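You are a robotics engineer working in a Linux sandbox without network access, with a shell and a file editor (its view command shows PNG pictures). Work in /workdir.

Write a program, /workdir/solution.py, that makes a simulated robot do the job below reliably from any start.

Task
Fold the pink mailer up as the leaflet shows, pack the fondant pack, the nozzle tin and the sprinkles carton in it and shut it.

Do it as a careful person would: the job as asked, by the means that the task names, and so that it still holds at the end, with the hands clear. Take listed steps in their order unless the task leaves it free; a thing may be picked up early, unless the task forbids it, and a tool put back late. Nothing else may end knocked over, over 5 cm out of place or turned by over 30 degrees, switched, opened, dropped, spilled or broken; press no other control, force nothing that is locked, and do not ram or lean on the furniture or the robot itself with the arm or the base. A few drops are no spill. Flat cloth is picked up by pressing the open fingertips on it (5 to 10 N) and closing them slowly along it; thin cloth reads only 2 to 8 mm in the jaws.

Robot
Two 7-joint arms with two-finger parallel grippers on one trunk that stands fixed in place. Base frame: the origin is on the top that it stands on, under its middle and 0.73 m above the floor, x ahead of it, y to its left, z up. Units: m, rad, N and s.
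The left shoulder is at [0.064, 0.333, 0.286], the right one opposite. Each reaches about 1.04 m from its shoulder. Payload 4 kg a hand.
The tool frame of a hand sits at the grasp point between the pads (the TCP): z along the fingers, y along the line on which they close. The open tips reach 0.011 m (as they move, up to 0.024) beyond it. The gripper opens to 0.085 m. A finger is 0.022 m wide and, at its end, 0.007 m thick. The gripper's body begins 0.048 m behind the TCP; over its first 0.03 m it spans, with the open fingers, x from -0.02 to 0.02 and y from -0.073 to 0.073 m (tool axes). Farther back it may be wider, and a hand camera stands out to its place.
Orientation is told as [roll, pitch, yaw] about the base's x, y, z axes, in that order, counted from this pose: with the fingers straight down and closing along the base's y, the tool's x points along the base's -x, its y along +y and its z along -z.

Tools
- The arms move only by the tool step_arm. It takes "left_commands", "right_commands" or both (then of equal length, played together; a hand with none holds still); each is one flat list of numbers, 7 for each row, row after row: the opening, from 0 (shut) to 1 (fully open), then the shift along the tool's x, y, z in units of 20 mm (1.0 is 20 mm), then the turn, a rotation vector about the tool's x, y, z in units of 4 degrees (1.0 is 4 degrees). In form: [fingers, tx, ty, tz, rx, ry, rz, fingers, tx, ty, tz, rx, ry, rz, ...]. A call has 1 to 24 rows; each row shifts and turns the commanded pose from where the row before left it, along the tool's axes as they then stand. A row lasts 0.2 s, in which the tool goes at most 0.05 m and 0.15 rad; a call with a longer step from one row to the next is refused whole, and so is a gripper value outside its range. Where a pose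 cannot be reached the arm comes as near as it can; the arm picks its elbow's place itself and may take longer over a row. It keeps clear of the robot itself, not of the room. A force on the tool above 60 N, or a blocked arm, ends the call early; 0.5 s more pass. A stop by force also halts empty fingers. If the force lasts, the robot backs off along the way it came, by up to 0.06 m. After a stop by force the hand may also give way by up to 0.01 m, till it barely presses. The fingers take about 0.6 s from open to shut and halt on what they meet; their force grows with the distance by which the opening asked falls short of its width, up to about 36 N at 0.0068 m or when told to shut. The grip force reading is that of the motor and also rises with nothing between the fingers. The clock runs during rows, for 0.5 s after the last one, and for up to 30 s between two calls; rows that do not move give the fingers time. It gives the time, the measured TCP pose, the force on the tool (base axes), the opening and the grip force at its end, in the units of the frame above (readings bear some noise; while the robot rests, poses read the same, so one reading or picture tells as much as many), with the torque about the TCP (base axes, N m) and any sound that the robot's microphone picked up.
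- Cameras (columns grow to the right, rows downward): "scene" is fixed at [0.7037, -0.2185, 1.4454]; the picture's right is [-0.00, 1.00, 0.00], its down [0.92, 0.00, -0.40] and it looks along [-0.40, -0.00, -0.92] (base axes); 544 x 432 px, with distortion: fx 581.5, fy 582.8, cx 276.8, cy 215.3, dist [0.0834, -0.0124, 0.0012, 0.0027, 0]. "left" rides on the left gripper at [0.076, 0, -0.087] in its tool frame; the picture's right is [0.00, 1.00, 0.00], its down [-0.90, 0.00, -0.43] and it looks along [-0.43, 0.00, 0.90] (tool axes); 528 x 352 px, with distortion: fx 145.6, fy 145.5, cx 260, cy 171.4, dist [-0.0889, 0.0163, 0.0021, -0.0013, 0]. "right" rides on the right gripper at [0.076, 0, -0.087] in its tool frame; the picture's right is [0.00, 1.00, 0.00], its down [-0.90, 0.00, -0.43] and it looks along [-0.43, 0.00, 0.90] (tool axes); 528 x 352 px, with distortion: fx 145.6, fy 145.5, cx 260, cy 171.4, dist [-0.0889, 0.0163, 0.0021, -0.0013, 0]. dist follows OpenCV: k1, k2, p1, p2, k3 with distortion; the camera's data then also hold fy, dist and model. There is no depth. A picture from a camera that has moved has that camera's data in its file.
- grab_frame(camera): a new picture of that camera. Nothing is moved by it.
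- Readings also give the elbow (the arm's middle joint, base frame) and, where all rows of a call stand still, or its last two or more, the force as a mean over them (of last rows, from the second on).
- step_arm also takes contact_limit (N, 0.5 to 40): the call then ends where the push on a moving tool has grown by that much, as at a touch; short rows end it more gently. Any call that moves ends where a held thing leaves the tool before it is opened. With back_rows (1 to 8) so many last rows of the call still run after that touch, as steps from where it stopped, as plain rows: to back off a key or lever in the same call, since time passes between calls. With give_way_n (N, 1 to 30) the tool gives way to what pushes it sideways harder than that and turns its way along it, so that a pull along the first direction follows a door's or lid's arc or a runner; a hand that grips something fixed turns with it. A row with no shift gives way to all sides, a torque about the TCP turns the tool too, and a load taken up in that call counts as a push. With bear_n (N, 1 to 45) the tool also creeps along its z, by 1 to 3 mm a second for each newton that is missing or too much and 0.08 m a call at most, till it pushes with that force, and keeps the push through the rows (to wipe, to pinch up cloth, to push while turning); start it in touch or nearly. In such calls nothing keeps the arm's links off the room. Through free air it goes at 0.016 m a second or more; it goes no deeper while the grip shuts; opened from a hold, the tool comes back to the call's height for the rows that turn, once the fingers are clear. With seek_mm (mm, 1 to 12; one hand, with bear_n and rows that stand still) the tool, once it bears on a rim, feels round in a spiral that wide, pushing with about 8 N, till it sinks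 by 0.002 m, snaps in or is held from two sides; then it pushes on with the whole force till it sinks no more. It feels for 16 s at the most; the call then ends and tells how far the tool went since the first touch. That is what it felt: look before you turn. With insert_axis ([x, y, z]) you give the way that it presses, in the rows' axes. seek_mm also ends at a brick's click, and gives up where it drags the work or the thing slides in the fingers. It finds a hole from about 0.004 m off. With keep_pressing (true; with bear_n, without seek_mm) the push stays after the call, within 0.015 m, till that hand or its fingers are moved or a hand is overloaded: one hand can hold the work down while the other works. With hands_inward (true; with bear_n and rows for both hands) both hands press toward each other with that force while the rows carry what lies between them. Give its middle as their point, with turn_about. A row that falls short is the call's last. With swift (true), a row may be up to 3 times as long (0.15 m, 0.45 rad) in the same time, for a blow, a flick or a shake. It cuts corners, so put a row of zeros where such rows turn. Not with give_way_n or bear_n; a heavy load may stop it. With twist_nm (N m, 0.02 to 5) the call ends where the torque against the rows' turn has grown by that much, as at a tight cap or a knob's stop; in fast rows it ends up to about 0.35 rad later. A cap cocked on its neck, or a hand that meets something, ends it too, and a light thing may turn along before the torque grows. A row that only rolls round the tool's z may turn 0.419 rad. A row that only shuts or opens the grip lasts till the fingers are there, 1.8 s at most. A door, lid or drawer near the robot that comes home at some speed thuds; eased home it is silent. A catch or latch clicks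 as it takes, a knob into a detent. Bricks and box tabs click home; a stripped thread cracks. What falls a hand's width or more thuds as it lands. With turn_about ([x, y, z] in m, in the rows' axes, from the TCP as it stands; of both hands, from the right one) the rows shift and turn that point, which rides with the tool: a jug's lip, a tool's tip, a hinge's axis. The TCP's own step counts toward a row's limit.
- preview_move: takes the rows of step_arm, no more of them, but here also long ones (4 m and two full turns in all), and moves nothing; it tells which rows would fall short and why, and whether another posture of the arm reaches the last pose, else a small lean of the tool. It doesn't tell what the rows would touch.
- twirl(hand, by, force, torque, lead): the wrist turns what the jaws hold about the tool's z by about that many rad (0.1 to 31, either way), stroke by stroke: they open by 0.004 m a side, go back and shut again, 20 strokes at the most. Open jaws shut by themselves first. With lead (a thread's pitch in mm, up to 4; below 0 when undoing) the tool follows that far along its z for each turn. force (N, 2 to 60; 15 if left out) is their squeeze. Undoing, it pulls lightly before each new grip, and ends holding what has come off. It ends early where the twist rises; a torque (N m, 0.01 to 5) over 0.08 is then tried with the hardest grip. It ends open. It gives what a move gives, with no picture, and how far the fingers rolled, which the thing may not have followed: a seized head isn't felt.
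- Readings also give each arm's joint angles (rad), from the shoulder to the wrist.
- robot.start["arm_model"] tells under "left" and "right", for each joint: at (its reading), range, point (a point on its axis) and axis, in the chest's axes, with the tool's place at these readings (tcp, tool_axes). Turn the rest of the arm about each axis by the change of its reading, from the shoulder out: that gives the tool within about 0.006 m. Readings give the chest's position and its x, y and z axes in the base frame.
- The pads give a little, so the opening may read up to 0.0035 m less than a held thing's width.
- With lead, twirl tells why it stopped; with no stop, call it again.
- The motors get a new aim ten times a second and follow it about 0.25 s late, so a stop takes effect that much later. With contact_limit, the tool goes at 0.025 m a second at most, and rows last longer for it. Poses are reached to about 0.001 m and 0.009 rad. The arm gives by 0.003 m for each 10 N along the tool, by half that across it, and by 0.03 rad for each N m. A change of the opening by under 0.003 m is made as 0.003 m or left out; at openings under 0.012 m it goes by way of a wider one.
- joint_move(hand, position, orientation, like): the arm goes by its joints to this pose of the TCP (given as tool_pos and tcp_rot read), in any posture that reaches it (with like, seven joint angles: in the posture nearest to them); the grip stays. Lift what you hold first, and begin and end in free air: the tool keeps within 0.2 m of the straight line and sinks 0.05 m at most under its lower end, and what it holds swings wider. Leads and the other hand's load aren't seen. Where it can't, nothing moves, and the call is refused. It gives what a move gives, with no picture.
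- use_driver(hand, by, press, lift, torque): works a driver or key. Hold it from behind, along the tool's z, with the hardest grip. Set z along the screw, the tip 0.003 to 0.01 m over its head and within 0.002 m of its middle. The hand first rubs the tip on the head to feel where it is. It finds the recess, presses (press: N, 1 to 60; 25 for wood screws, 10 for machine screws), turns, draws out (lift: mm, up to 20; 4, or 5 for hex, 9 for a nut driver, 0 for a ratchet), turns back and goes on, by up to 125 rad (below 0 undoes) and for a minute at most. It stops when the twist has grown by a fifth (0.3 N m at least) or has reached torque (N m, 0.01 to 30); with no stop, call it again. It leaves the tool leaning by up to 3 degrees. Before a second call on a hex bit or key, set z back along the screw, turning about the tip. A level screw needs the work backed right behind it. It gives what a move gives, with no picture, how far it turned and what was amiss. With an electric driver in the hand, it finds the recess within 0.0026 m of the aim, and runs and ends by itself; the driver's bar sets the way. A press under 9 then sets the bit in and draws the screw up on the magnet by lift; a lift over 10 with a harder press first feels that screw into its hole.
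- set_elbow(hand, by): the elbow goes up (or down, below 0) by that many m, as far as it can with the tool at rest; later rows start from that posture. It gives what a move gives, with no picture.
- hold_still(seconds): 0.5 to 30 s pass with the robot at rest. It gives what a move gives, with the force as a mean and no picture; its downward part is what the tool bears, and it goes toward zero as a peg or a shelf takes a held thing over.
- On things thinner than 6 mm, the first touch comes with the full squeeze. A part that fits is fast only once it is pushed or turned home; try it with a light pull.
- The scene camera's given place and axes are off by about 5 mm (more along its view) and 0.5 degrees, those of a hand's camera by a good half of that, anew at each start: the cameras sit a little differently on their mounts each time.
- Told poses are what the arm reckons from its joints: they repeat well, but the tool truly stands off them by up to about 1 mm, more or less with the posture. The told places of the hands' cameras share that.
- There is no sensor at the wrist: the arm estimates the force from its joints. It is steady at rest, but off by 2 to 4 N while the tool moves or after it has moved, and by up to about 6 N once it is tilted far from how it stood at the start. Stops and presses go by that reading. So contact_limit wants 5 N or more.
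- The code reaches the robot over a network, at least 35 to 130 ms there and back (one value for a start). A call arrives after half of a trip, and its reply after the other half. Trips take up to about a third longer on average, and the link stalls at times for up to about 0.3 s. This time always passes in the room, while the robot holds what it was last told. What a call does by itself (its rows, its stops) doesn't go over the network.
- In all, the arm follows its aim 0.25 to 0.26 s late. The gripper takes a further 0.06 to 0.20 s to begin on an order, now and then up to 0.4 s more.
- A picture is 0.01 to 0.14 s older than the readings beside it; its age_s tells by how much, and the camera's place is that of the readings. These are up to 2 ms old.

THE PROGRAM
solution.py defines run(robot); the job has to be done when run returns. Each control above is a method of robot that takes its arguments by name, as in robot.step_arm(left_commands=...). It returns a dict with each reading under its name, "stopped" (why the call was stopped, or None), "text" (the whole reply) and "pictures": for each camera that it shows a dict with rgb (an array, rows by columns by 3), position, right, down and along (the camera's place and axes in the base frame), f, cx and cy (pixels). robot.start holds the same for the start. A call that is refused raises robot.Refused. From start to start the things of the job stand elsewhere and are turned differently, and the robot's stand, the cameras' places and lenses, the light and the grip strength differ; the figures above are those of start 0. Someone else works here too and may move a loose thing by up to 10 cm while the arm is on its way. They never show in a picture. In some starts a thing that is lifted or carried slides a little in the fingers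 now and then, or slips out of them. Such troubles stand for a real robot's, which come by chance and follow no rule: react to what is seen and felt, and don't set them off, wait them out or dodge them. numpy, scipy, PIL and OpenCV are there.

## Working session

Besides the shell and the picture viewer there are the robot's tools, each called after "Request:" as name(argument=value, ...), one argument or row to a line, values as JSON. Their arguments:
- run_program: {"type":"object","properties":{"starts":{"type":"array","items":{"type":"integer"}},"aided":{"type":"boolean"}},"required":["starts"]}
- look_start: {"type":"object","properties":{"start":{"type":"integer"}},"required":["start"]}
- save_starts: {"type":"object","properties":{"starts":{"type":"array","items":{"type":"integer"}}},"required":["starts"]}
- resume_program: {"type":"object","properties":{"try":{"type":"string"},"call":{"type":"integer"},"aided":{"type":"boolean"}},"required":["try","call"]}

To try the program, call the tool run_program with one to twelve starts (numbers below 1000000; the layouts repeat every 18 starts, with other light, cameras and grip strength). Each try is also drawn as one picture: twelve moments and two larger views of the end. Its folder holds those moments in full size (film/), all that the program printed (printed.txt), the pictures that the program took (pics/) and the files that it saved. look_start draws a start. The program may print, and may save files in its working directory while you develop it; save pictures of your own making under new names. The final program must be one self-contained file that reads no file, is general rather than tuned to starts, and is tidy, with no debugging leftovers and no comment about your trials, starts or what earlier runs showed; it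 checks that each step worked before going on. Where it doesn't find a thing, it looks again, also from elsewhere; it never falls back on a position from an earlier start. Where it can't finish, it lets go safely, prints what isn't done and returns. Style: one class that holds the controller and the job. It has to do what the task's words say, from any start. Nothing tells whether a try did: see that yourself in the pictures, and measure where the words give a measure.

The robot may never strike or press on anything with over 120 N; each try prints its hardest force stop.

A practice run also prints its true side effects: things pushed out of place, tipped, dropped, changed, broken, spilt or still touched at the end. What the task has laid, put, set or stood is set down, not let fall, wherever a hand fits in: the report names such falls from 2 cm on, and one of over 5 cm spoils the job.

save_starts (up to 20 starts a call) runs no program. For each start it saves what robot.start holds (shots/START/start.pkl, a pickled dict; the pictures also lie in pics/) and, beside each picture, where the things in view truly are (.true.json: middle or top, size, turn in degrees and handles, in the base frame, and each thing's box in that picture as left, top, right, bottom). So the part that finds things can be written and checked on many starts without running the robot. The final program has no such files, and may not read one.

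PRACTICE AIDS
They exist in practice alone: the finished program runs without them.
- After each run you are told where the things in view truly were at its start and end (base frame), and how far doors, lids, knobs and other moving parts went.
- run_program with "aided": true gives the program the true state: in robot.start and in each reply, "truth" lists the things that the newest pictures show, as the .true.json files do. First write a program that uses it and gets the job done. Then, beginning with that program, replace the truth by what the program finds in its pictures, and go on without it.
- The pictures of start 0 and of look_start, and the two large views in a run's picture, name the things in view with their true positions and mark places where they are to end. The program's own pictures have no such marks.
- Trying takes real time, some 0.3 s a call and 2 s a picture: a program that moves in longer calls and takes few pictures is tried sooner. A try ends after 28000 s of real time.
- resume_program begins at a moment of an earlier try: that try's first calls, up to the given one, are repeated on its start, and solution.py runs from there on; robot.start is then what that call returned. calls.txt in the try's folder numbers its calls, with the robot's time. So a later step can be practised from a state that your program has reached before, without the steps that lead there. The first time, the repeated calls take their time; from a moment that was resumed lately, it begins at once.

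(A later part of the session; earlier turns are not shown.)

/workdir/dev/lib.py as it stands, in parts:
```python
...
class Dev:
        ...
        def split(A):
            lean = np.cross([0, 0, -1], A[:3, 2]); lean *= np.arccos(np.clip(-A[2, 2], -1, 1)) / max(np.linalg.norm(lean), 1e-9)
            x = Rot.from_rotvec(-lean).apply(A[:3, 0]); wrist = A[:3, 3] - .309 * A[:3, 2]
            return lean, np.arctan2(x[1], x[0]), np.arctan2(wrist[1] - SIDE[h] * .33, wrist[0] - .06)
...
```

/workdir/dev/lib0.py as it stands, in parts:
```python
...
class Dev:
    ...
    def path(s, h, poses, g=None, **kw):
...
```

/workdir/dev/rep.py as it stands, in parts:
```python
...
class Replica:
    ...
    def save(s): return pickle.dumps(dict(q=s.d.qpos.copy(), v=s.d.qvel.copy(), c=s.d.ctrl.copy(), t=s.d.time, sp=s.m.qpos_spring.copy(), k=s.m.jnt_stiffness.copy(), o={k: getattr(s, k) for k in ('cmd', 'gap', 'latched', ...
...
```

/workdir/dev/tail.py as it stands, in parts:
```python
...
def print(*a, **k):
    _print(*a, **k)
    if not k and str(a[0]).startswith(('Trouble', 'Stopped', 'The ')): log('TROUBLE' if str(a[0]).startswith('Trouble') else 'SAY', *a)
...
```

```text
truly, parts that move: pink mailer right front ear turns from 90 (shut) to 0 (open) degrees: -0 at the start, -12.9 to 152 on the way, 89.5 at the end; pink mailer front wall turns from 90 (shut) to 0 (open) degrees: 0 at the start, 0 to 141 on the way, 89.4 at the end; pink mailer right outer wall turns from 90 (shut) to 0 (open) degrees: -0 at the start, -0.1 to 90.5 on the way, 89.6 at the end; pink mailer right wall top turns from 90 (shut) to 0 (open) degrees: 0 at the start, 0 to 94.1 on the way, 90.3 at the end; pink mailer right inner wall turns from 90 (shut) to 0 (open) degrees: 0 at the start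, 0 to 154.5 on the way, 90.2 at the end; pink mailer left front ear turns from 90 (shut) to 0 (open) degrees: -0 at the start, -0.6 to 152.1 on the way, 89.5 at the end; pink mailer left inner wall turns from 90 (shut) to 0 (open) degrees: 0 at the start, -0.1 to 154.4 on the way, 88.3 at the end; pink mailer left wall top turns from 90 (shut) to 0 (open) degrees: 0 at the start, -0.1 to 94 on the way, 92.2 at the end
Trouble while moving the nozzle tin aside: stopped in row 8 (right hand): the held thing left the tool; the commanded pose is now the measured one.
The mailer is folded, packed and shut.

start 161: the program ran to its end; ended at 919 s after 563 calls; force stops 1, the hardest at 60 N; side effects: none; picture: runs/085_start161/film.png
truly, at the start (base frame, m): pink mailer middle [0.253, -0.153, 0.002], turned 80.0 degrees; fondant pack middle [0.082, -0.568, 0.012], turned -22.0 degrees; pink mailer inside top [0.249, -0.152, 0.003], turned 80.0 degrees; nozzle tin middle [0.193, 0.161, 0.011], turned -140.0 degrees; sprinkles carton middle [0.089, 0.131, 0.013], turned -6.0 degrees; pink mailer left front ear middle [0.314, -0.291, 0.002], turned to -0.0 degrees (shut 90.0, open 0.0); pink mailer left inner wall middle [0.218, -0.347, 0.002], turned to 0.0 degrees (shut 90.0, open 0.0); pink mailer left wall top middle [0.224, -0.315, 0.002], turned to 0.0 degrees (shut 90.0, open 0.0); pink mailer right front ear middle [0.358, -0.045, 0.002], turned to -0.0 degrees (shut 90.0, open 0.0); pink mailer left outer wall middle [0.229, -0.284, 0.002], turned to -0.0 degrees (shut 90.0, open 0.0); pink mailer front wall middle [0.337, -0.168, 0.002], turned to 0.0 degrees (shut 90.0, open 0.0); pink mailer right outer wall middle [0.276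, -0.023, 0.002], turned to -0.0 degrees (shut 90.0, open 0.0); pink mailer right wall top middle [0.282, 0.009, 0.002], turned to 0.0 degrees (shut 90.0, open 0.0); pink mailer right inner wall middle [0.288, 0.04, 0.002], turned to 0.0 degrees (shut 90.0, open 0.0); pink mailer left back ear middle [0.148, -0.261, 0.002], turned to 0.0 degrees (shut 90.0, open 0.0)
truly, at the end (base frame, m): pink mailer left wall top middle [0.166, -0.188, 0.059], turned to 92.8 degrees (shut 90.0, open 0.0); pink mailer left outer wall middle [0.166, -0.192, 0.031], turned to 89.6 degrees (shut 90.0, open 0.0); pink mailer left lid wing middle [0.166, -0.181, 0.037], turned to 88.1 degrees (shut 90.0, open 0.0); pink mailer left inner wall middle [0.166, -0.185, 0.031], turned to 87.3 degrees (shut 90.0, open 0.0); pink mailer front wall middle [0.223, -0.088, 0.03], turned to 89.2 degrees (shut 90.0, open 0.0); pink mailer tuck flap middle [0.22, -0.088, 0.032], turned to 89.9 degrees (shut 90.0, open 0.0); pink mailer lid middle [0.166, -0.088, 0.059], turned to 89.7 degrees (shut 90.0, open 0.0); pink mailer right wall top middle [0.167, 0.012, 0.059], turned to 91.0 degrees (shut 90.0, open 0.0); pink mailer right outer wall middle [0.167, 0.015, 0.031], turned to 89.6 degrees (shut 90.0, open 0.0); pink mailer right inner wall middle [0.167, 0.009, 0.031], turned to 89.0 degrees (shut 90.0, open 0.0); pink mailer right lid wing middle [0.167, 0.005, 0.037], turned to 88.1 degrees (shut 90.0, open 0.0)
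truly, parts that move: pink mailer left front ear turns from 90 (shut) to 0 (open) degrees: -0 at the start, -12.5 to 150 on the way, 89.5 at the end; pink mailer left inner wall turns from 90 (shut) to 0 (open) degrees: 0 at the start, -0.1 to 154.3 on the way, 87.3 at the end; pink mailer left wall top turns from 90 (shut) to 0 (open) degrees: 0 at the start, -0.1 to 95.1 on the way, 92.8 at the end; pink mailer right front ear turns from 90 (shut) to 0 (open) degrees: -0 at the start, -12.5 to 150.6 on the way, 89.5 at the end; pink mailer left outer wall turns from 90 (shut) to 0 (open) degrees: -0 at the start, -0.1 to 90.6 on the way, 89.6 at the end; pink mailer front wall turns from 90 (shut) to 0 (open) degrees: 0 at the start, 0 to 140.8 on the way, 89.2 at the end; pink mailer right outer wall turns from 90 (shut) to 0 (open) degrees: -0 at the start, -0.1 to 90.5 on the way, 89.6 at the end; pink mailer right wall top turns from 90 (shut) to 0 (open) degrees: 0 at the start, 0 to 94.1 on the way, 91 at the end
Trouble while moving the nozzle tin aside: the nozzle tin is not where it was.
Trouble while moving the nozzle tin aside: the nozzle tin is not where it was.
Trouble while creasing the flaps of an end: stopped in row 3 (right hand): the force on the tool passed its limit at 60 N (the readings are from after the stop); the commanded pose is now the measured one.
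The mailer is folded, packed and shut.

start 162: the program ran to its end; ended at 824 s after 519 calls; force stops 0; side effects: none; picture: runs/085_start162/film.png
truly, at the start (base frame, m): pink mailer middle [0.159, -0.081, 0.002], turned 68.0 degrees; fondant pack middle [0.11, -0.622, 0.012], turned -168.0 degrees; pink mailer inside top [0.155, -0.08, 0.003], turned 68.0 degrees; nozzle tin middle [0.305, 0.212, 0.011], turned 64.0 degrees; sprinkles carton middle [0.006, 0.182, 0.013], turned -155.0 degrees; pink mailer right front ear middle [0.284, 0.002, 0.002], turned to -0.0 degrees (shut 90.0, open 0.0); pink mailer right inner wall middle [0.233, 0.101, 0.002], turned to 0.0 degrees (shut 90.0, open 0.0); pink mailer front wall middle [0.238, -0.114, 0.002], turned to 0.0 degrees (shut 90.0, open 0.0); pink mailer right wall top middle [0.221, 0.071, 0.002], turned to 0.0 degrees (shut 90.0, open 0.0); pink mailer right outer wall middle [0.209, 0.041, 0.002], turned to -0.0 degrees (shut 90.0, open 0.0)
truly, at the end (base frame, m): pink mailer left wall top middle [0.17, -0.191, 0.059], turned to 92.4 degrees (shut 90.0, open 0.0); pink mailer left outer wall middle [0.17, -0.194, 0.031], turned to 89.5 degrees (shut 90.0, open 0.0); pink mailer left lid wing middle [0.17, -0.183, 0.037], turned to 88.5 degrees (shut 90.0, open 0.0); pink mailer left inner wall middle [0.171, -0.187, 0.031], turned to 87.3 degrees (shut 90.0, open 0.0); pink mailer front wall middle [0.228, -0.091, 0.03], turned to 89.7 degrees (shut 90.0, open 0.0); pink mailer tuck flap middle [0.225, -0.091, 0.032], turned to 89.4 degrees (shut 90.0, open 0.0); pink mailer lid middle [0.171, -0.091, 0.059], turned to 90.2 degrees (shut 90.0, open 0.0); pink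 mailer back wall middle [0.115, -0.09, 0.031], turned to 90.7 degrees (shut 90.0, open 0.0); pink mailer right wall top middle [0.173, 0.009, 0.059], turned to 91.5 degrees (shut 90.0, open 0.0); pink mailer right outer wall middle [0.173, 0.013, 0.031], turned to 89.5 degrees (shut 90.0, open 0.0); pink mailer right inner wall middle [0.173, 0.006, 0.031], turned to 88.3 degrees (shut 90.0, open 0.0); pink mailer right lid wing middle [0.172, 0.002, 0.037], turned to 88.4 degrees (shut 90.0, open 0.0)
truly, parts that move: pink mailer right front ear turns from 90 (shut) to 0 (open) degrees: -0 at the start, -0.8 to 149.7 on the way, 89.5 at the end; pink mailer right inner wall turns from 90 (shut) to 0 (open) degrees: 0 at the start, 0 to 154.4 on the way, 88.3 at the end; pink mailer front wall turns from 90 (shut) to 0 (open) degrees: 0 at the start, 0 to 140.4 on the way, 89.7 at the end; pink mailer right wall top turns from 90 (shut) to 0 (open) degrees: 0 at the start, 0 to 94.1 on the way, 91.5 at the end; pink mailer right outer wall turns from 90 (shut) to 0 (open) degrees: -0 at the start, -0.1 to 90.5 on the way, 89.5 at the end; pink mailer left front ear turns from 90 (shut) to 0 (open) degrees: -0 at the start, -11.7 to 151.9 on the way, 89.5 at the end; pink mailer left inner wall turns from 90 (shut) to 0 (open) degrees: 0 at the start, 0 to 154.3 on the way, 87.3 at the end; pink mailer left wall top turns from 90 (shut) to 0 (open) degrees: 0 at the start, 0 to 95 on the way, 92.4 at the end
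The mailer is folded, packed and shut.

start 163: the program ran to its end; ended at 899 s after 567 calls; force stops 1, the hardest at 60 N; side effects: none; picture: runs/085_start163/film.png
truly, at the start (base frame, m): pink mailer middle [0.18, -0.076, 0.002], turned 121.0 degrees; fondant pack middle [0.189, -0.457, 0.012], turned -60.0 degrees; pink mailer inside top [0.177, -0.078, 0.003], turned 121.0 degrees; nozzle tin middle [0.237, 0.309, 0.011], turned 133.0 degrees; sprinkles carton middle [0.215, 0.18, 0.013], turned 107.0 degrees; pink mailer front wall middle [0.253, -0.032, 0.002], turned to 0.0 degrees (shut 90.0, open 0.0); pink mailer right front ear middle [0.188, 0.075, 0.002], turned to -0.0 degrees (shut 90.0, open 0.0); pink mailer left inner wall middle [0.281, -0.244, 0.002], turned to 0.0 degrees (shut 90.0, open 0.0); pink mailer left wall top middle [0.265, -0.217, 0.002], turned to 0.0 degrees (shut 90.0, open 0.0); pink mailer left front ear middle [0.317, -0.139, 0.002], turned to -0.0 degrees (shut 90.0, open 0.0); pink mailer left outer wall middle [0.248, -0.189, 0.002], turned to -0.0 degrees (shut 90.0, open 0.0); pink mailer right outer wall middle [0.112, 0.038, 0.002], turned to -0.0 degrees (shut 90.0, open 0.0); pink mailer right wall top middle [0.095, 0.066, 0.002], turned to 0.0 degrees (shut 90.0, open 0.0); pink mailer right inner wall middle [0.079, 0.093, 0.002], turned to 0.0 degrees (shut 90.0, open 0.0); pink mailer left back ear middle [0.172, -0.226, 0.002], turned to 0.0 degrees (shut 90.0, open 0.0)
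truly, at the end (base frame, m): pink mailer left wall top middle [0.169, -0.192, 0.059], turned to 92.4 degrees (shut 90.0, open 0.0); pink mailer left outer wall middle [0.169, -0.195, 0.031], turned to 89.5 degrees (shut 90.0, open 0.0); pink mailer left lid wing middle [0.169, -0.184, 0.037], turned to 88.3 degrees (shut 90.0, open 0.0); pink mailer left inner wall middle [0.169, -0.188, 0.031], turned to 87.4 degrees (shut 90.0, open 0.0); pink mailer front wall middle [0.226, -0.092, 0.03], turned to 89.2 degrees (shut 90.0, open 0.0); pink mailer tuck flap middle [0.223, -0.092, 0.032], turned to 89.8 degrees (shut 90.0, open 0.0); pink mailer lid middle [0.169, -0.092, 0.059], turned to 89.8 degrees (shut 90.0, open 0.0); pink mailer back wall middle [0.113, -0.091, 0.031], turned to 91.2 degrees (shut 90.0, open 0.0); pink mailer right wall top middle [0.17, 0.009, 0.06], turned to 89.0 degrees (shut 90.0, open 0.0); pink mailer right outer wall middle [0.17, 0.012, 0.031], turned to 89.5 degrees (shut 90.0, open 0.0); pink mailer right inner wall middle [0.17, 0.005, 0.031], turned to 90.7 degrees (shut 90.0, open 0.0); pink mailer right lid wing middle [0.17, 0.001, 0.037], turned to 88.5 degrees (shut 90.0, open 0.0)
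truly, parts that move: pink mailer front wall turns from 90 (shut) to 0 (open) degrees: 0 at the start, 0 to 139.1 on the way, 89.2 at the end; pink mailer right front ear turns from 90 (shut) to 0 (open) degrees: -0 at the start, -8.9 to 151.1 on the way, 89.5 at the end; pink mailer left inner wall turns from 90 (shut) to 0 (open) degrees: 0 at the start, 0 to 154.3 on the way, 87.4 at the end; pink mailer left wall top turns from 90 (shut) to 0 (open) degrees: 0 at the start, 0 to 95 on the way, 92.4 at the end; pink mailer left front ear turns from 90 (shut) to 0 (open) degrees: -0 at the start, -0.7 to 147.5 on the way, 89.5 at the end; pink mailer left outer wall turns from 90 (shut) to 0 (open) degrees: -0 at the start, -0.1 to 90.6 on the way, 89.5 at the end; pink mailer right outer wall turns from 90 (shut) to 0 (open) degrees: -0 at the start, -0.1 to 90.6 on the way, 89.5 at the end; pink mailer right wall top turns from 90 (shut) to 0 (open) degrees: 0 at the start, 0 to 94.1 on the way, 89 at the end
Trouble while creasing the flaps of an end: the fold ('inner', 1) rests at -5 degrees.
Trouble while pressing the tabs home: stopped in row 3 (left hand): the force on the tool passed its limit at 60 N (the readings are from after the stop); the commanded pose is now the measured one.
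The mailer is folded, packed and shut.
```

```bash
cd /workdir; cat runs/085_start161/calls.txt | tail -75 | cut -c1-150; cat src/f_shut.py | head -80
```

```text
489 768.1 s step_arm
490 768.3 s grab_frame
491 768.5 s grab_frame
492 771.0 s step_arm
493 773.2 s step_arm
494 774.4 s step_arm
495 775.5 s step_arm
496 776.9 s step_arm
497 778.0 s step_arm
498 780.3 s step_arm
499 780.4 s grab_frame
500 785.1 s step_arm
501 786.2 s step_arm
502 789.1 s step_arm
503 789.3 s grab_frame
504 789.5 s grab_frame
505 790.8 s step_arm
506 792.2 s step_arm
507 796.1 s step_arm
508 799.2 s step_arm
509 800.4 s step_arm
510 805.2 s step_arm
511 806.3 s step_arm
512 811.7 s step_arm
513 815.6 s step_arm
514 818.8 s set_elbow
515 819.9 s step_arm
516 820.7 s step_arm
517 822.4 s step_arm
518 826.4 s step_arm
519 827.9 s step_arm
520 831.5 s hold_still
521 833.1 s step_arm
522 834.2 s step_arm
523 834.3 s grab_frame
524 834.5 s grab_frame
525 834.8 s grab_frame
526 836.5 s step_arm
527 838.9 s step_arm
528 843.2 s joint_move
529 845.2 s step_arm
530 846.3 s step_arm
531 847.5 s step_arm
532 848.9 s step_arm
533 852.6 s step_arm
534 856.2 s hold_still
535 858.1 s step_arm
536 859.7 s step_arm
537 860.8 s step_arm
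538 862.0 s step_arm
539 862.8 s step_arm
540 866.0 s step_arm
541 867.8 s step_arm
542 869.5 s step_arm
543 871.0 s step_arm
544 872.5 s step_arm
545 874.2 s step_arm
546 878.8 s hold_still
547 880.4 s step_arm
548 881.6 s step_arm
549 884.5 s step_arm
550 888.7 s joint_move
551 894.1 s step_arm
552 898.0 s step_arm
553 901.1 s joint_move
554 905.0 s step_arm
555 905.3 s grab_frame
556 905.5 s grab_frame
557 905.7 s grab_frame
558 909.7 s step_arm
559 914.0 s step_arm
560 914.1 s grab_frame
561 914.4 s grab_frame
562 914.6 s grab_frame
563 918.6 s step_arm
    # ---- Shutting ----

    @staticmethod
    def on_lid(tilt, off=0., along=75, u=0):
        """Open fingertips on the lid's outer face."""
        return aim(carry(lid_frame(tilt), (u, 1.5 + off, along)), 90, (0, -12), 70, x=-11)

    @staticmethod
    def at_tuck(tilt, bend, along=30, off=0., u=68):
        """A level hand that reaches in from the right, with its fingers flat to the bent tuck flap."""
        flap = lid_frame(tilt) @ frame((0, 0, 109.7)) @ turn(X, bend)
        return flap @ frame((-u - 24, off, along)) @ turn(Y, 90)

    @staticmethod
    def beside(side):
        return aim((side * 150, -40, 200), 90 - 90 * side, (0, -8))

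    def lower_lid(self):
        """Folds both wings in and tips the lid till they are between the walls, then sets its crease."""
        def wing(side, fold, tilt):
            return (lid_frame(tilt) @ turn(Z, -side * fold, np.array([side * 92., 0, 0]))
                    @ aim((side * 124, 0, 67), 90 - 90 * side, (-side * 3, 0)))

        def both(poses):
            return {self.hand(side): poses(side) for side in SIDES}

        def on(tilt, off=0):
            return self.on_lid(tilt, off, u=25)

        def leave(side):
            hand, pose = self.hand(side), drawn_back(wing(side, 94, 40), 36)
            self.grip({hand: 40})
            self.move(hand, pose, frame((side * 55, 0, 0)) @ pose, self.beside(side))

        if self.belief['lid'] > 42:
            return
        self.place('packing')
        start, folds = max(2, self.belief['lid']), {side: self.belief['wing', side] for side in SIDES}
        self.grip(dict.fromkeys(HANDS, 36))
        self.approach(both(lambda side: drawn_back(wing(side, folds[side], start), 55)))
        self.play(both(lambda side: [wing(side, folds[side], start)]))
        self.pinch(*HANDS)
        self.play(both(lambda side: [wing(side, fold, start) for fold in np.linspace(folds[side], 94, 9)[1:]]))
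        stations = list(zip(glide(self.site, PLACES['shutting'], 6), np.linspace(start, 40, 7)[1:]))
        self.play(both(lambda side: [on_table(*site) @ wing(side, 94, tilt) for site, tilt in stations]), base=WORLD,
                  spin=18)
        self.belief.update(zip(SITE, PLACES['shutting']))
        self.expect({'back': 91.3}, 1)
        self.expect({'lid': 40, ('wing', 1): 87, ('wing', -1): 87})
        leave(1)
        self.grip({'left': 70})
        self.travel({'left': up(on(40, 10), 70)})
        self.raise_elbow('left')
        self.move('left', on(40, 10))
        self.move('left', on(40), speed=50)
        leave(-1)
        self.move('left', on(50), on(62), on(70), on(78), speed=80)
        self.wait(3)
        self.move('left', on(68), on(58), on(50), speed=60)
        self.move('left', on(46, 15), up(on(46, 15), 40))
        self.confirm('lid', 55, 42)

    def nudge(self, stage):
        """Slides the mailer, whose front wall is under the lid, between the open fingertips of both hands."""
        def ends(off, z=28):
            return {self.hand(side): aim((side * (104.5 + off), 0, z), 90 - 90 * side, (side * 22, side * 5 - 30),
                                         50, x=-11) for side in SIDES}

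        self.grip(dict.fromkeys(HANDS, 50))
        self.approach(ends(45, 110))
        for off, speed in ((14, 150), (-3, 30)):
            self.play({hand: [pose] for hand, pose in ends(off).items()}, speed)
        self.slide(stage, *HANDS)
        for off, z in ((14, 28), (45, 130)):
            self.play({hand: [pose] for hand, pose in ends(off, z).items()}, 120)
        self.look()

    def tuck_in(self):
        """Creases the tuck flap with the lid half up, and pushes it in behind the front wall."""
        def stop(off, z):
```

```bash
cd /workdir; cat src/d_pack.py
```

```text
    # ---- Looking round ----

    def survey(self):
        """Finds the blank and the things. Views from several sides also give the errors of the cameras' mounts."""
        views = [self.view(camera, picture) for camera, picture in self.robot.start['pictures'].items()]
        self.grip(dict.fromkeys(HANDS, 85))
        for x, y, z, camera, lean in ((330, 230, 220, -90, 0), (300, 190, 200, 0, 15), (290, 120, 150, 90, 0)):
            self.travel({hand: aim((x, y * side, z), camera * side, (lean, 0)) for hand, side in FLANK.items()}, WORLD)
            views += self.photo(*HANDS)
        self.rest()
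        views += self.photo(*CAMERAS)
        self.belief.update(x=250, y=0)
        self.search(views, 330, np.arange(-180, 180, 6))
        mounts = {(camera, part): (0, spread * (1.7 if camera == 'scene' else 1)) for camera in CAMERAS
                  for part, spread in zip((*range(6), 'blur'), (2, 2, 2.5, .2, .2, .2, .3))}
        self.fit(views, 20, mounts)
        if self.misfit(views[-3:]) > .1:
            raise RuntimeError('the flat mailer is not found')
        self.overview = views
        self.room = 450 if self.over_table([(x, y, 0) for x in (440, 480) for y in (-200, 0, 200)]) else 700
        for name in ITEMS:
            self.find(name, views)

    def over_table(self, points):
        return all(sum(self.sample(view, view.ground, np.array(points) * (1, 1, 0)) for view in self.overview) > 0)

    def supported(self, pose):
        """Whether a thing in this pose lies well on the table."""
        return self.over_table(carry(pose, list(itertools.product((-48, 48), (-32, 32), [0]))))

    def find(self, name, views):
        """Finds a thing in views; where they do not show it, the hands look from further places."""
        stations = [(hand, aim((x, y * side, 220), camera * side, (lean, 0)))
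                    for x, y, camera, lean in ((280, 130, 20, 15), (270, 500, 30, 15), (330, 300, -60, 0))
                    for hand, side in FLANK.items()]
        thing = self.spot(name, views)
        while not thing and stations:
            hand, pose = stations.pop(0)
            self.travel({hand: pose}, WORLD)
            views = views + self.photo(hand, 'scene')
            thing = self.spot(name, views)
            self.rest(hand)
        if not thing:
            raise RuntimeError(f'the {name} is not found')
        self.things[name] = thing

    # ---- Carrying the things ----

    @staticmethod
    def block(pose, size, along=True):
        """Balls that fill a thing; its length lies along the pose's x, or else along its y."""
        offsets = np.outer(np.linspace(-.5, .5, 3) * (size[0] - size[1] + 6), X if along else Y) + size[2] / 2 * Z
        return np.column_stack([carry(pose, offsets), [size[1] / 2 + 1] * 3])

    def standing(self):
        """Balls that fill the trunk and the raised panels of the mailer."""
        card = self.card()
        card = card[card[:, 2] > 12]
        return np.vstack([TRUNK, np.column_stack([card, [5] * len(card)])])

    def others(self, name):
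        """Balls that fill the other things on the table."""
        return np.vstack([np.zeros((0, 4))] + [self.block(thing.pose, thing.size) for key, thing in self.things.items()
                                               if key != name and key not in self.packed])

    def free(self, hand, pose, gap, obstacles):
        """Whether an arm can hold a pose, its wrist bent down, with its hand clear of obstacles, table and room."""
        balls, arm = hand_balls(pose, gap), arm_span(hand, pose)
        reach = np.linalg.norm(arm)
        if not NEAREST_WRIST - 1 < reach < 690:
            return False
        corner = np.arccos((FOREARM ** 2 + reach ** 2 - UPPER_ARM ** 2) / (2 * FOREARM * reach))
        bend = np.arcsin(arm[2] / reach) - corner - np.arctan2(pose[2, 2], pose[:2, 2] @ unit(arm[:2]))
        in_room = all(balls[:, 0] - balls[:, 3] > -125) and self.overhang(balls) < 1
        over_top = all(balls[6:, 2] - balls[6:, 3] > 6)
        return wrap(np.degrees(bend)) > 5 and in_room and over_top and clearance(balls, obstacles) > 3

    def strain(self, hand, pose, gap, obstacles):
        """How awkward a pose is for an arm; infinite where it is not to be had."""
        roll, _, bearing = self.posture(hand, pose)
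        twist = abs(wrap(roll - bearing))
        if twist > 152 or not self.free(hand, pose, gap, obstacles):
            return np.inf
        return max(0, twist - 120) / 2 + max(0, np.linalg.norm(arm_span(hand, pose)) - 480) / 4

    def grasps(self, name, pose, hands=HANDS, turns=(0, 90, 180, 270), leans=range(-40, 49, 8)):
        """Ways to take a thing that lies in a pose: the hand leans along the faces that it squeezes."""
        size = self.things[name].size
        for hand in hands:
            obstacles = np.vstack([self.standing(), self.others(name), hand_balls(self.target[OTHER[hand]], 85)])
            for angle, lean in itertools.product(turns, leans):
                width = size[angle % 180 == 0]
                hold = aim((0, 0, 5 + 11 * abs(sin(lean))), 0, (lean, 0), width)
                take, gap = pose @ turn(Z, angle) @ hold, min(85, width + 26)
                strain = self.strain(hand, take, gap, obstacles)
                if strain < np.inf:
                    cost = strain + abs(lean - 8) / 2 + 30 * (angle % 180 > 0) + 25 * (FLANK[hand] * pose[1, 3] < -40)
                    yield SimpleNamespace(hand=hand, angle=angle, hold=hold, take=take, width=width, gap=gap,
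                                          obstacles=obstacles, cost=cost)

    def packing_grasps(self, name, pose, hands=HANDS):
        """Grasps that lean away from the standing lid once the thing is in the mailer."""
        return self.grasps(name, pose, hands, (0, 180), (8, 16, 24, 30))

    def way(self, grasp, start, goal, size=None):
        """Poses on to a goal, straight or by a detour in front of the trunk, that keep the hand and its load clear."""
        hand, gap = grasp.hand, grasp.width if size else grasp.gap
        behind = start if start is not None and start[0, 3] < goal[0, 3] else goal
        for detour in (0, 140):
            via = frame((detour, 0, 0)) @ behind
            leg = [frame((share * detour, 0, 0)) @ behind for share in (0, .5, 1)] if detour else []
            if behind is start:
                poses = leg[1:] + self.route(hand, goal, via)
            else:
                poses = self.route(hand, via, start) + leg[1::-1]
            loads = [self.block(pose @ np.linalg.inv(grasp.hold), size, grasp.angle % 180 == 0)
                     for pose in poses] if size else []
            if (all(self.free(hand, pose, gap, grasp.obstacles) for pose in poses)
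                    and all(clearance(load, self.standing()) > 0 for load in loads)):
                return poses
        return None

    def choose(self, name, grasps, destinations):
        """The cheapest grasp that the arm can follow unhindered to one of its destinations, with the ways there.

        A destination is a list of poses that the thing passes. A grasp that has been tried in vain costs more.
        """
        def price(grasp):
            return grasp.cost + 60 * sum(mismatch(grasp.take, pose) < 20 for pose in self.tried)

        thing = self.things[name]
        for grasp in sorted(grasps, key=price)[:24]:
            hand, take = grasp.hand, grasp.take
            grasp.there = self.way(grasp, None, up(drawn_back(take, 20), 35))
            if not grasp.there or not self.reaches(hand, grasp.there + [take]):
                continue
            for stations in destinations(grasp)[:8]:
                first, *rest = (station @ grasp.hold for station in stations)
                grasp.onward = self.way(grasp, up(take, CARRY_HEIGHT), first, thing.size)
                if (grasp.onward and all(self.free(hand, pose, grasp.width, grasp.obstacles) for pose in rest)
                        and self.reaches(hand, grasp.there[1::2] + [take] + grasp.onward + rest)):
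                    return grasp
        return None

    def reaches(self, hand, poses):
        rows = self.rows(self.target[hand], [(pose, 60) for pose in poses])
        try:
            return 'fall short' not in self.robot.preview_move(**{hand + '_commands': rows})['text']
        except self.robot.Refused:
            return False

    def pick_up(self, name, grasp):
        """Takes a thing, with looks at it on the way down and a light touch at the end."""
        hand, thing = grasp.hand, self.things[name]
        self.tried.append(grasp.take)
        self.grip({hand: grasp.gap})
        self.move(hand, *grasp.there, base=WORLD, speed=240, spin=42)
        for height in (thing.size[2] - 8, 0):
            views = self.photo(hand)
            seen = self.fit_thing(name, views, thing.pose[:2, 3], thing.size)
            change = np.linalg.inv(thing.pose) @ seen.pose if seen else frame((100, 0, 0))
            angle = wrap(2 * heading(change[:, 0])) / 2
            if np.linalg.norm(change[:2, 3]) > 10 or abs(angle) > 15:
                thing.close_views = views
                raise RuntimeError(f'the {name} is not where it was')
            thing.pose = thing.pose @ on_table(*change[:2, 3] / 2, angle / 3)
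            take = thing.pose @ turn(Z, grasp.angle) @ grasp.hold
            if height:
                self.move(hand, up(drawn_back(take, 12), height), base=WORLD)
        self.touched.add(name)
        if not self.move(hand, take, base=WORLD, speed=25, contact_limit=7):
            raise RuntimeError(f'a finger came down on the {name}')
        self.grip({hand: 0})
        if abs(self.opening(hand) - grasp.width) > 7:
            self.grip({hand: grasp.gap})
            raise RuntimeError(f'the fingers did not close on the {name}')
        self.held = (name, grasp)
        self.lift(hand, CARRY_HEIGHT)

    def take_along(self, poses):
        name, grasp = self.held
        self.move(grasp.hand, *poses, base=WORLD, speed=160)
        if self.opening(grasp.hand) < grasp.width - 9:
            raise RuntimeError(f'the {name} has slipped out')

    def set_down(self, level):
        """Lowers the held thing till it stands, at the level or earlier, lets go and returns its pose."""
        def load():
            return self.target[hand] @ np.linalg.inv(grasp.hold)

        grasp = self.held[1]
        hand = grasp.hand
        self.move(hand, up(self.target[hand], min(0, level + 14 - load()[2, 3])), base=WORLD, speed=90)
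        self.move(hand, up(self.target[hand], level - .5 - load()[2, 3]), base=WORLD, speed=25, contact_limit=8)
        pose, self.held = load(), None
        self.grip({hand: grasp.width + 9})
        self.move(hand, up(drawn_back(self.target[hand], 25), 30), base=WORLD, speed=100)
        return pose

    def let_down(self):
        """Ends a carry that went wrong."""
        grasp = self.held[1]
        if self.opening(grasp.hand) > grasp.width - 9:
            self.target[grasp.hand] = self.measured(grasp.hand)
            self.move(grasp.hand, up(self.target[grasp.hand], 8 - self.target[grasp.hand][2, 3]), base=WORLD,
                      speed=25, contact_limit=8)
        self.held = None
        self.grip({grasp.hand: grasp.width + 9})

    def refind(self, name):
        """Finds a thing again. A close view that showed it to be out of place tells more than views from afar."""
        views, self.things[name].close_views = self.things[name].close_views, []
        thing = self.spot(name, views) if views else None
        if thing:
            self.things[name] = thing
        else:
            self.find(name, views + self.photo(*CAMERAS))

    def rub(self, hand, tip, shift, height):
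        """Comes down from a height to a pose on a thing's top, and drags the thing along under the shut fingertips."""
        self.grip({hand: 0})
        self.travel({hand: up(tip, height)}, WORLD)
        self.move(hand, up(tip, -14), base=WORLD, speed=25, contact_limit=6)
        pressed = up(self.target[hand], -3.5)
        self.move(hand, pressed, frame(shift) @ pressed, base=WORLD, speed=40)
        self.lift(hand, height + 5)
        self.rest()

    def pull_free(self, name):
        """Drags a thing that the fingers cannot get round to a place nearby where they can."""
        def room(shift):
            return min(5, clearance(self.block(frame(shift) @ thing.pose, thing.size), around))

        def ease(shift):
            pose = frame(shift) @ thing.pose
            possible = room(0 * shift) <= room(shift / 5) <= room(shift) == 5 and self.supported(pose)
            return possible and len(list(self.grasps(name, pose)))

        thing, around = self.things[name], np.vstack([self.standing(), self.others(name)])
        shift = max((55 * np.array([cos(angle), sin(angle), 0]) for angle in range(0, 360, 30)), key=ease)
        leans = ((10, 0), (25, 0), (10, 18), (10, -18), (40, 0)) if ease(shift) else ()
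        for lean, camera, hand in itertools.product(leans, range(0, 360, 90), HANDS):
            tip = aim(carry(thing.pose, thing.size[2] * Z), camera, lean)
            poses = self.route(hand, up(tip, 45)) + [tip, frame(shift) @ tip]
            obstacles = np.vstack([around, hand_balls(self.target[OTHER[hand]], 85)])
            if all(self.strain(hand, pose, 0, obstacles) < np.inf for pose in poses) and self.reaches(hand, poses):
                self.touched.add(name)
                self.rub(hand, tip, shift, 45)
                return

    def park(self, name, keep_clear):
        """Moves a thing to a free place on the table from which it can be packed."""
        thing, others, places = self.things[name], self.others(name), {hand: [] for hand in HANDS}
        for hand, x, y, yaw in itertools.product(HANDS, (220, 255, 290, 335), range(280, 540, 25), range(0, 180, 30)):
            if x > 300 and hand == 'left':
                continue
            pose = on_table(x, y * FLANK[hand], yaw)
            balls = self.block(pose, thing.size)
            if clearance(balls, keep_clear) > 8 and clearance(balls, others) > 28 and self.supported(pose):
                cost = min((grasp.cost for grasp in self.packing_grasps(name, pose, [hand])), default=80)
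                places[hand].append((cost + y / 12, pose))

        def destinations(grasp):
            stations = []
            for (cost, place), flip in itertools.product(places[grasp.hand], (0, 180)):
                pose = place @ turn(Z, grasp.angle + flip)
                cost += self.strain(grasp.hand, pose @ grasp.hold, grasp.width + 9, grasp.obstacles)
                if cost < np.inf:
                    stations.append((cost, [up(pose, CARRY_HEIGHT)]))
            return [poses for _, poses in sorted(stations, key=lambda station: station[0])]

        grasp = self.choose(name, self.grasps(name, thing.pose), destinations)
        if not grasp:
            self.pull_free(name)
            raise RuntimeError(f'there was no way to take the {name}')
        self.pick_up(name, grasp)
        self.take_along(grasp.onward)
        pose = self.set_down(0)
        thing.pose = on_table(*pose[:2, 3], heading(pose[:, 0]) - grasp.angle)
        self.rest(grasp.hand)

    def swept(self):
        """Balls that cover the table where the mailer is going to slide, first flat and then with its lid raised."""
        sites = [self.site, *((*place, self.site[2]) for place in self.drag_track()), *PLACES.values()]
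        rim, points = self.edge_points[::4, 1:4], []
        for start, goal in zip(sites, sites[1:]):
            if goal is PLACES['raised']:
                rim = rim[(np.abs(rim[:, :2]) < (165, 70)).all(axis=1)]
            points += [carry(on_table(*site), rim) for site in (start, *glide(start, goal, 12))]
        points = np.unique(np.rint(np.vstack(points) / 8), axis=0) * 8
        return np.column_stack([points + 12 * Z, [18] * len(points)])

    def clear_table(self):
        """Moves the things that lie in the blank's way, are awkward to take or would be shut in behind the lid."""
        zone = self.swept()
        for name in sorted(ITEMS, key=lambda name: -self.things[name].pose[0, 3]):
            def make_way(again):
                if again:
                    self.refind(name)
                thing = self.things[name]
                handy = any(grasp.cost < 9 for grasp in self.packing_grasps(name, thing.pose))
                behind = thing.pose[0, 3] < 150 and abs(thing.pose[1, 3]) < 330
                if not handy or behind or clearance(self.block(thing.pose, thing.size), zone) < 0:
                    self.park(name, zone)
            self.attempt(f'moving the {name} aside', make_way)

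    def pack(self, name, again):
        self.look(thorough=True)
        self.place('packing')
        if not (again and self.rescue(name)):
            if len(self.packed) == 2:
                self.spread('left')
            if again:
                self.rest()
                self.refind(name)
            self.put_in(name)
        self.packed.append(name)
        self.rest()

    def put_in(self, name):
        """Sets a thing down in its place in the mailer, lengthwise from front to back."""
        def slot():
            return self.box @ up(on_table(ITEMS[name][2], 4, -90), 74)

        def gate(hand, height):
            return self.box @ up(on_table(190 * FLANK[hand], -10, -90), height)

        keep_clear = np.column_stack([self.card() * (1, 1, 0), [70] * len(self.face_points)])
        for _ in range(4):
            grasp = self.choose(name, self.packing_grasps(name, self.things[name].pose),
                                lambda grasp: [[gate(grasp.hand, CARRY_HEIGHT), gate(grasp.hand, 74), slot()]])
            if grasp:
                break
            keep_clear = np.vstack([keep_clear, (*self.things[name].pose[:3, 3], 0)])
            self.park(name, keep_clear)
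        else:
            raise RuntimeError(f'there is no way to pack the {name}')
        hand = grasp.hand
        self.pick_up(name, grasp)
        self.take_along(grasp.onward)
        self.look()
        self.take_along([gate(hand, 74) @ grasp.hold, slot() @ grasp.hold])
        height = self.set_down(3)[2, 3]
        self.lift(hand, 45)
        if height > 14 or not self.lies_well(self.sight(name, hand)):
            raise RuntimeError(f'the {name} does not lie well in the mailer')

    def sight(self, name, hand, stations=(0,)):
        """The middle (u, v) of a thing in or close to the mailer, seen from above at these u; else None."""
        grid = np.array(list(itertools.product(range(-210, 211, 3), range(-120, 55, 3), [24])))
        hits = seen = 0
        for u in stations:
            self.travel({hand: aim((u, 22, 110), -90, (0, -14), 50)})
            view, = self.photo(hand)
            coloured = view.colours[name] > .5
            hits += self.sample(view, coloured, carry(self.box, grid))
            seen += self.sample(view, coloured | ~view.hidden, carry(self.box, grid))
        patch = grid[hits > seen / 2, :2]
        return np.median(patch, axis=0) if 9 * len(patch) > 350 else None

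    @staticmethod
    def lies_well(place):
        """Whether a thing at this place leaves room for the lid's wings and its tuck flap."""
        return place is not None and abs(place[0]) < 58 and abs(place[1] - 4) < 22

    def rescue(self, name):
        """Drags a thing that has fallen against a wall clear of it. Returns whether it then lies in the mailer."""
        for _ in range(4):
            self.grip({'left': 50})
            place = self.sight(name, 'left', (90, 0, -90))
            self.rest()
            if place is None or abs(place[0]) > 176 or self.lies_well(place):
                return self.lies_well(place)
            side = 1 if place[0] > 0 else -1
            if abs(place[0]) < 98 and place[1] > -56:
                goal = np.clip(place[0], -40, 40), 4
            else:
                place[0] -= side * np.clip(abs(place[0]) - 130, 0, 8)
                goal = side * 205, place[1]
            shift = self.box[:3, :2] @ (goal - place)
            self.rub(self.hand(side), self.box @ aim((*place, 24), -90, (0, -14)), shift, 81)
            self.look(thorough=True)
        raise RuntimeError(f'the {name} lies against a wall of the mailer')

    def spread(self, hand):
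        """Opens the fingers between the first two things to make room for the third."""
        def between(z):
            return aim((0, 4, z), -90, (0, -8))

        self.grip({hand: 0})
        self.approach({hand: between(100)})
        self.move(hand, between(35))
        self.move(hand, between(8), speed=25, contact_limit=8)
        for gap in (30, 44, 58, 20):
            self.grip({hand: gap})
        self.move(hand, between(100))
        self.rest(hand)
```

```bash
cd /workdir; cat > dev/inside.py <<'E'
import glob, os, sys, re
from PIL import Image, ImageDraw
def pick(d):
    fs=sorted(glob.glob(d+'/pics/*.png'))
    items=[(int(os.path.basename(f)[:3]),os.path.basename(f)[4:-4],f) for f in fs]
    nums={n for n,_,_ in items}
    singles=[(n,c,f) for n,c,f in items if n-1 not in nums and n+1 not in nums]
    return singles[-1][2]
for run in sys.argv[1:]:
    ds=sorted(glob.glob(f'runs/{run}_start*'))
    W,H=400,267
    M=Image.new('RGB',(W*4,H*3))
    for i,d in enumerate(ds):
        f=pick(d)
        im=Image.open(f).convert('RGB').crop((84,20,444,260)).resize((W,H),Image.LANCZOS)
        ImageDraw.Draw(im).text((4,4),d.split('_')[-1]+' '+os.path.basename(f),fill=(255,255,0))
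        M.paste(im,((i%4)*W,(i//4)*H))
    M.save(f'v/inside_{run}.png')
E
python dev/inside.py 084 085
```

```text
(no output)
```

View /workdir/v/inside_084.png

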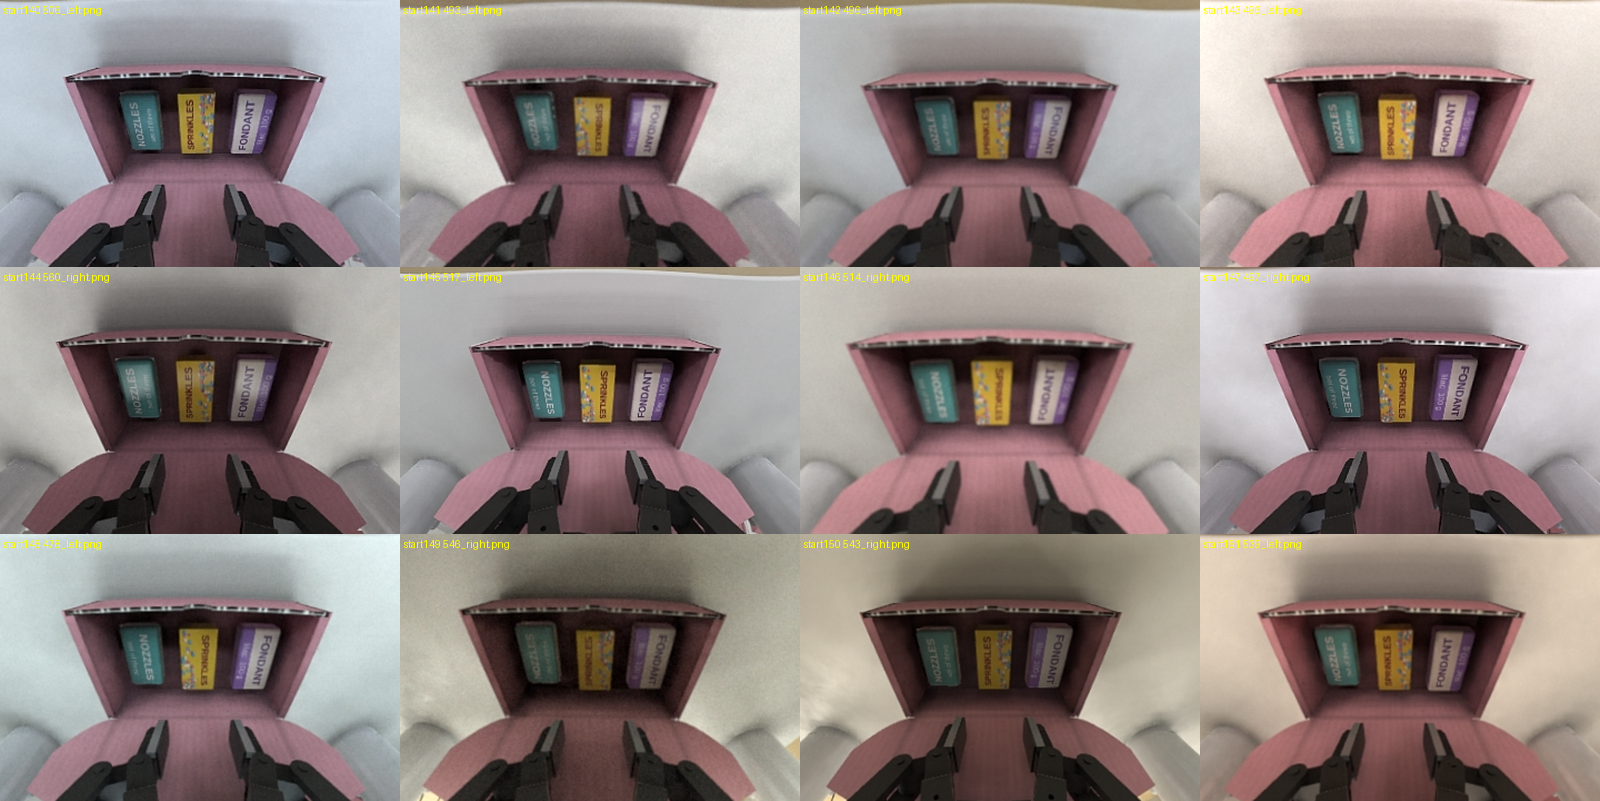

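View /workdir/v/inside_085.png

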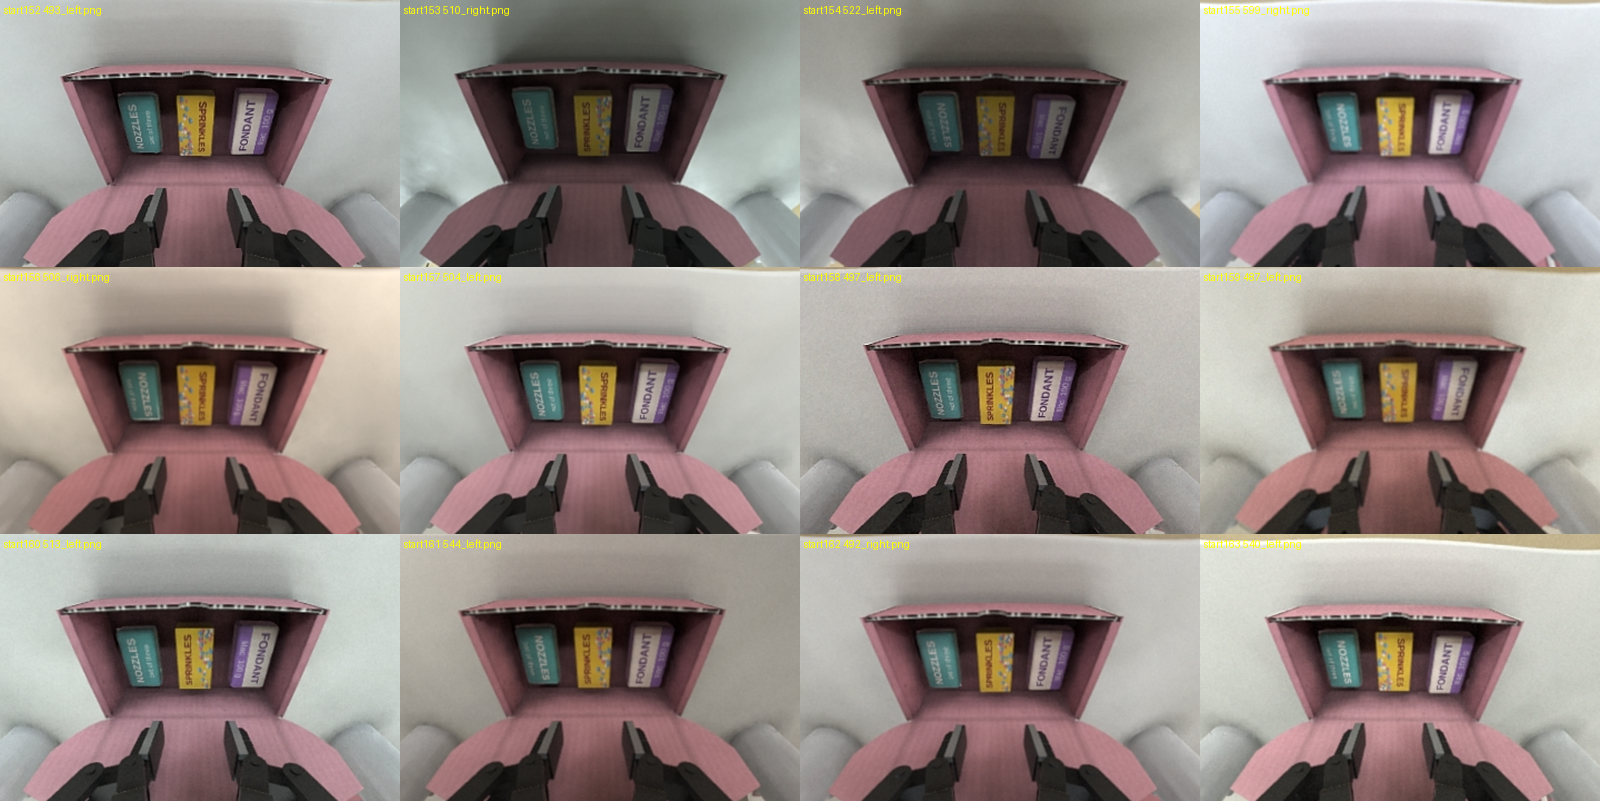

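```bash
cd /workdir; cat > dev/endview.py <<'E'
import glob, os, sys
from PIL import Image, ImageDraw
ds=sorted(glob.glob('runs/084_start*')+glob.glob('runs/085_start*'))
W,H=300,238
M=Image.new('RGB',(W*6,H*4))
for i,d in enumerate(ds):
    f=sorted(glob.glob(d+'/film/*.png'))[-1]
    im=Image.open(f).convert('RGB')
    if i==0: print(im.size)
    im=im.resize((W,H),Image.LANCZOS)
    ImageDraw.Draw(im).text((4,4),d.split('_')[-1],fill=(255,255,0))
    M.paste(im,((i%6)*W,(i//6)*H))
M.save('v/end_all.png')
E
python dev/endview.py; for d in runs/084_start* runs/085_start*; do cmp -s $d/solution.py solution.py || echo DIFF $d; grep -H Trouble $d/printed.txt | sed 's/runs.08._//; s/.printed.txt//' | cut -c1-150; done; grep -nE "open\(|truth|pickle|import " solution.py; python -m pyflakes solution.py; grep -n "^class\|^def " solution.py | head -60
```

```text
(640, 400)
start140:Trouble while moving the nozzle tin aside: the nozzle tin is not where it was.
start144:Trouble while creasing the flaps of an end: the fold ('inner', 1) rests at -6 degrees.
start144:Trouble while packing the fondant pack: stopped in row 1 (right hand): the held thing left the tool; the commanded pose is now the measured o
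start145:Trouble while locking the first end: the fold back rests at 42 degrees.
start146:Trouble while creasing the flaps of an end: stopped in row 4 (left hand): the force on the tool passed its limit at 60 N (the readings are fr
start148:Trouble while moving the nozzle tin aside: the nozzle tin is not where it was.
start148:Trouble while moving the nozzle tin aside: the nozzle tin is not where it was.
start149:Trouble while moving the sprinkles carton aside: the sprinkles carton is not where it was.
start149:Trouble while moving the sprinkles carton aside: the sprinkles carton is not where it was.
start149:Trouble while folding the front wall: the fold front rests at 0 degrees.
start150:Trouble while packing the fondant pack: the fondant pack is not where it was.
start151:Trouble while creasing the flaps of an end: the fold ('inner', 1) rests at -7 degrees.
start151:Trouble while packing the fondant pack: the fondant pack is not where it was.
start151:Trouble while packing the fondant pack: the fondant pack is not where it was.
start154:Trouble while moving the sprinkles carton aside: the sprinkles carton is not where it was.
start155:Trouble while moving the nozzle tin aside: stopped in row 5 (left hand): the held thing left the tool; the commanded pose is now the measured
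start155:Trouble while moving the nozzle tin aside: stopped in row 1 (left hand): the held thing left the tool; the commanded pose is now the measured
start155:Trouble while folding the front wall: the fold front rests at 22 degrees.
start155:Trouble while packing the nozzle tin: stopped in row 8 (left hand): the held thing left the tool; the commanded pose is now the measured one.
start155:Trouble while packing the sprinkles carton: stopped in row 7 (right hand): the held thing left the tool; the commanded pose is now the measur
start157:Trouble while moving the sprinkles carton aside: the sprinkles carton is not where it was.
start157:Trouble while moving the sprinkles carton aside: the sprinkles carton is not where it was.
start160:Trouble while moving the nozzle tin aside: stopped in row 8 (right hand): the held thing left the tool; the commanded pose is now the measure
start161:Trouble while moving the nozzle tin aside: the nozzle tin is not where it was.
start161:Trouble while moving the nozzle tin aside: the nozzle tin is not where it was.
start161:Trouble while creasing the flaps of an end: stopped in row 3 (right hand): the force on the tool passed its limit at 60 N (the readings are f
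start163:Trouble while creasing the flaps of an end: the fold ('inner', 1) rests at -5 degrees.
start163:Trouble while pressing the tabs home: stopped in row 3 (left hand): the force on the tool passed its limit at 60 N (the readings are from aft
6:import itertools
7:import re
8:from types import SimpleNamespace
10:import cv2
11:import numpy as np
12:from scipy.optimize import least_squares
13:from scipy.spatial import cKDTree
14:from scipy.spatial.distance import cdist
15:from scipy.spatial.transform import Rotation
72:def unit(vector):
76:def sin(angle):
80:def cos(angle):
84:def heading(vector):
88:def wrap(angle):
92:def square(size):
96:def frame(origin=(0, 0, 0), axes=np.eye(3)):
102:def turn(axis, angle, about=(0, 0, 0)):
107:def on_table(x, y, yaw):
111:def carry(pose, points):
115:def up(pose, height):
119:def drawn_back(pose, distance):
123:def mismatch(pose, other):
128:def tip_reach(gap):
132:def aim(point, camera, lean=(0, 0), gap=0., x=0., y=0.):
143:def glide(start, goal, count):
149:def flap_path(length, radius, top, squeeze=10):
159:def lid_frame(tilt):
164:def hand_balls(pose, gap):
176:def arm_span(hand, pose):
181:def clearance(balls, others):
185:class MailerJob:
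1680:def run(robot):
python3.13: No module named pyflakes
```

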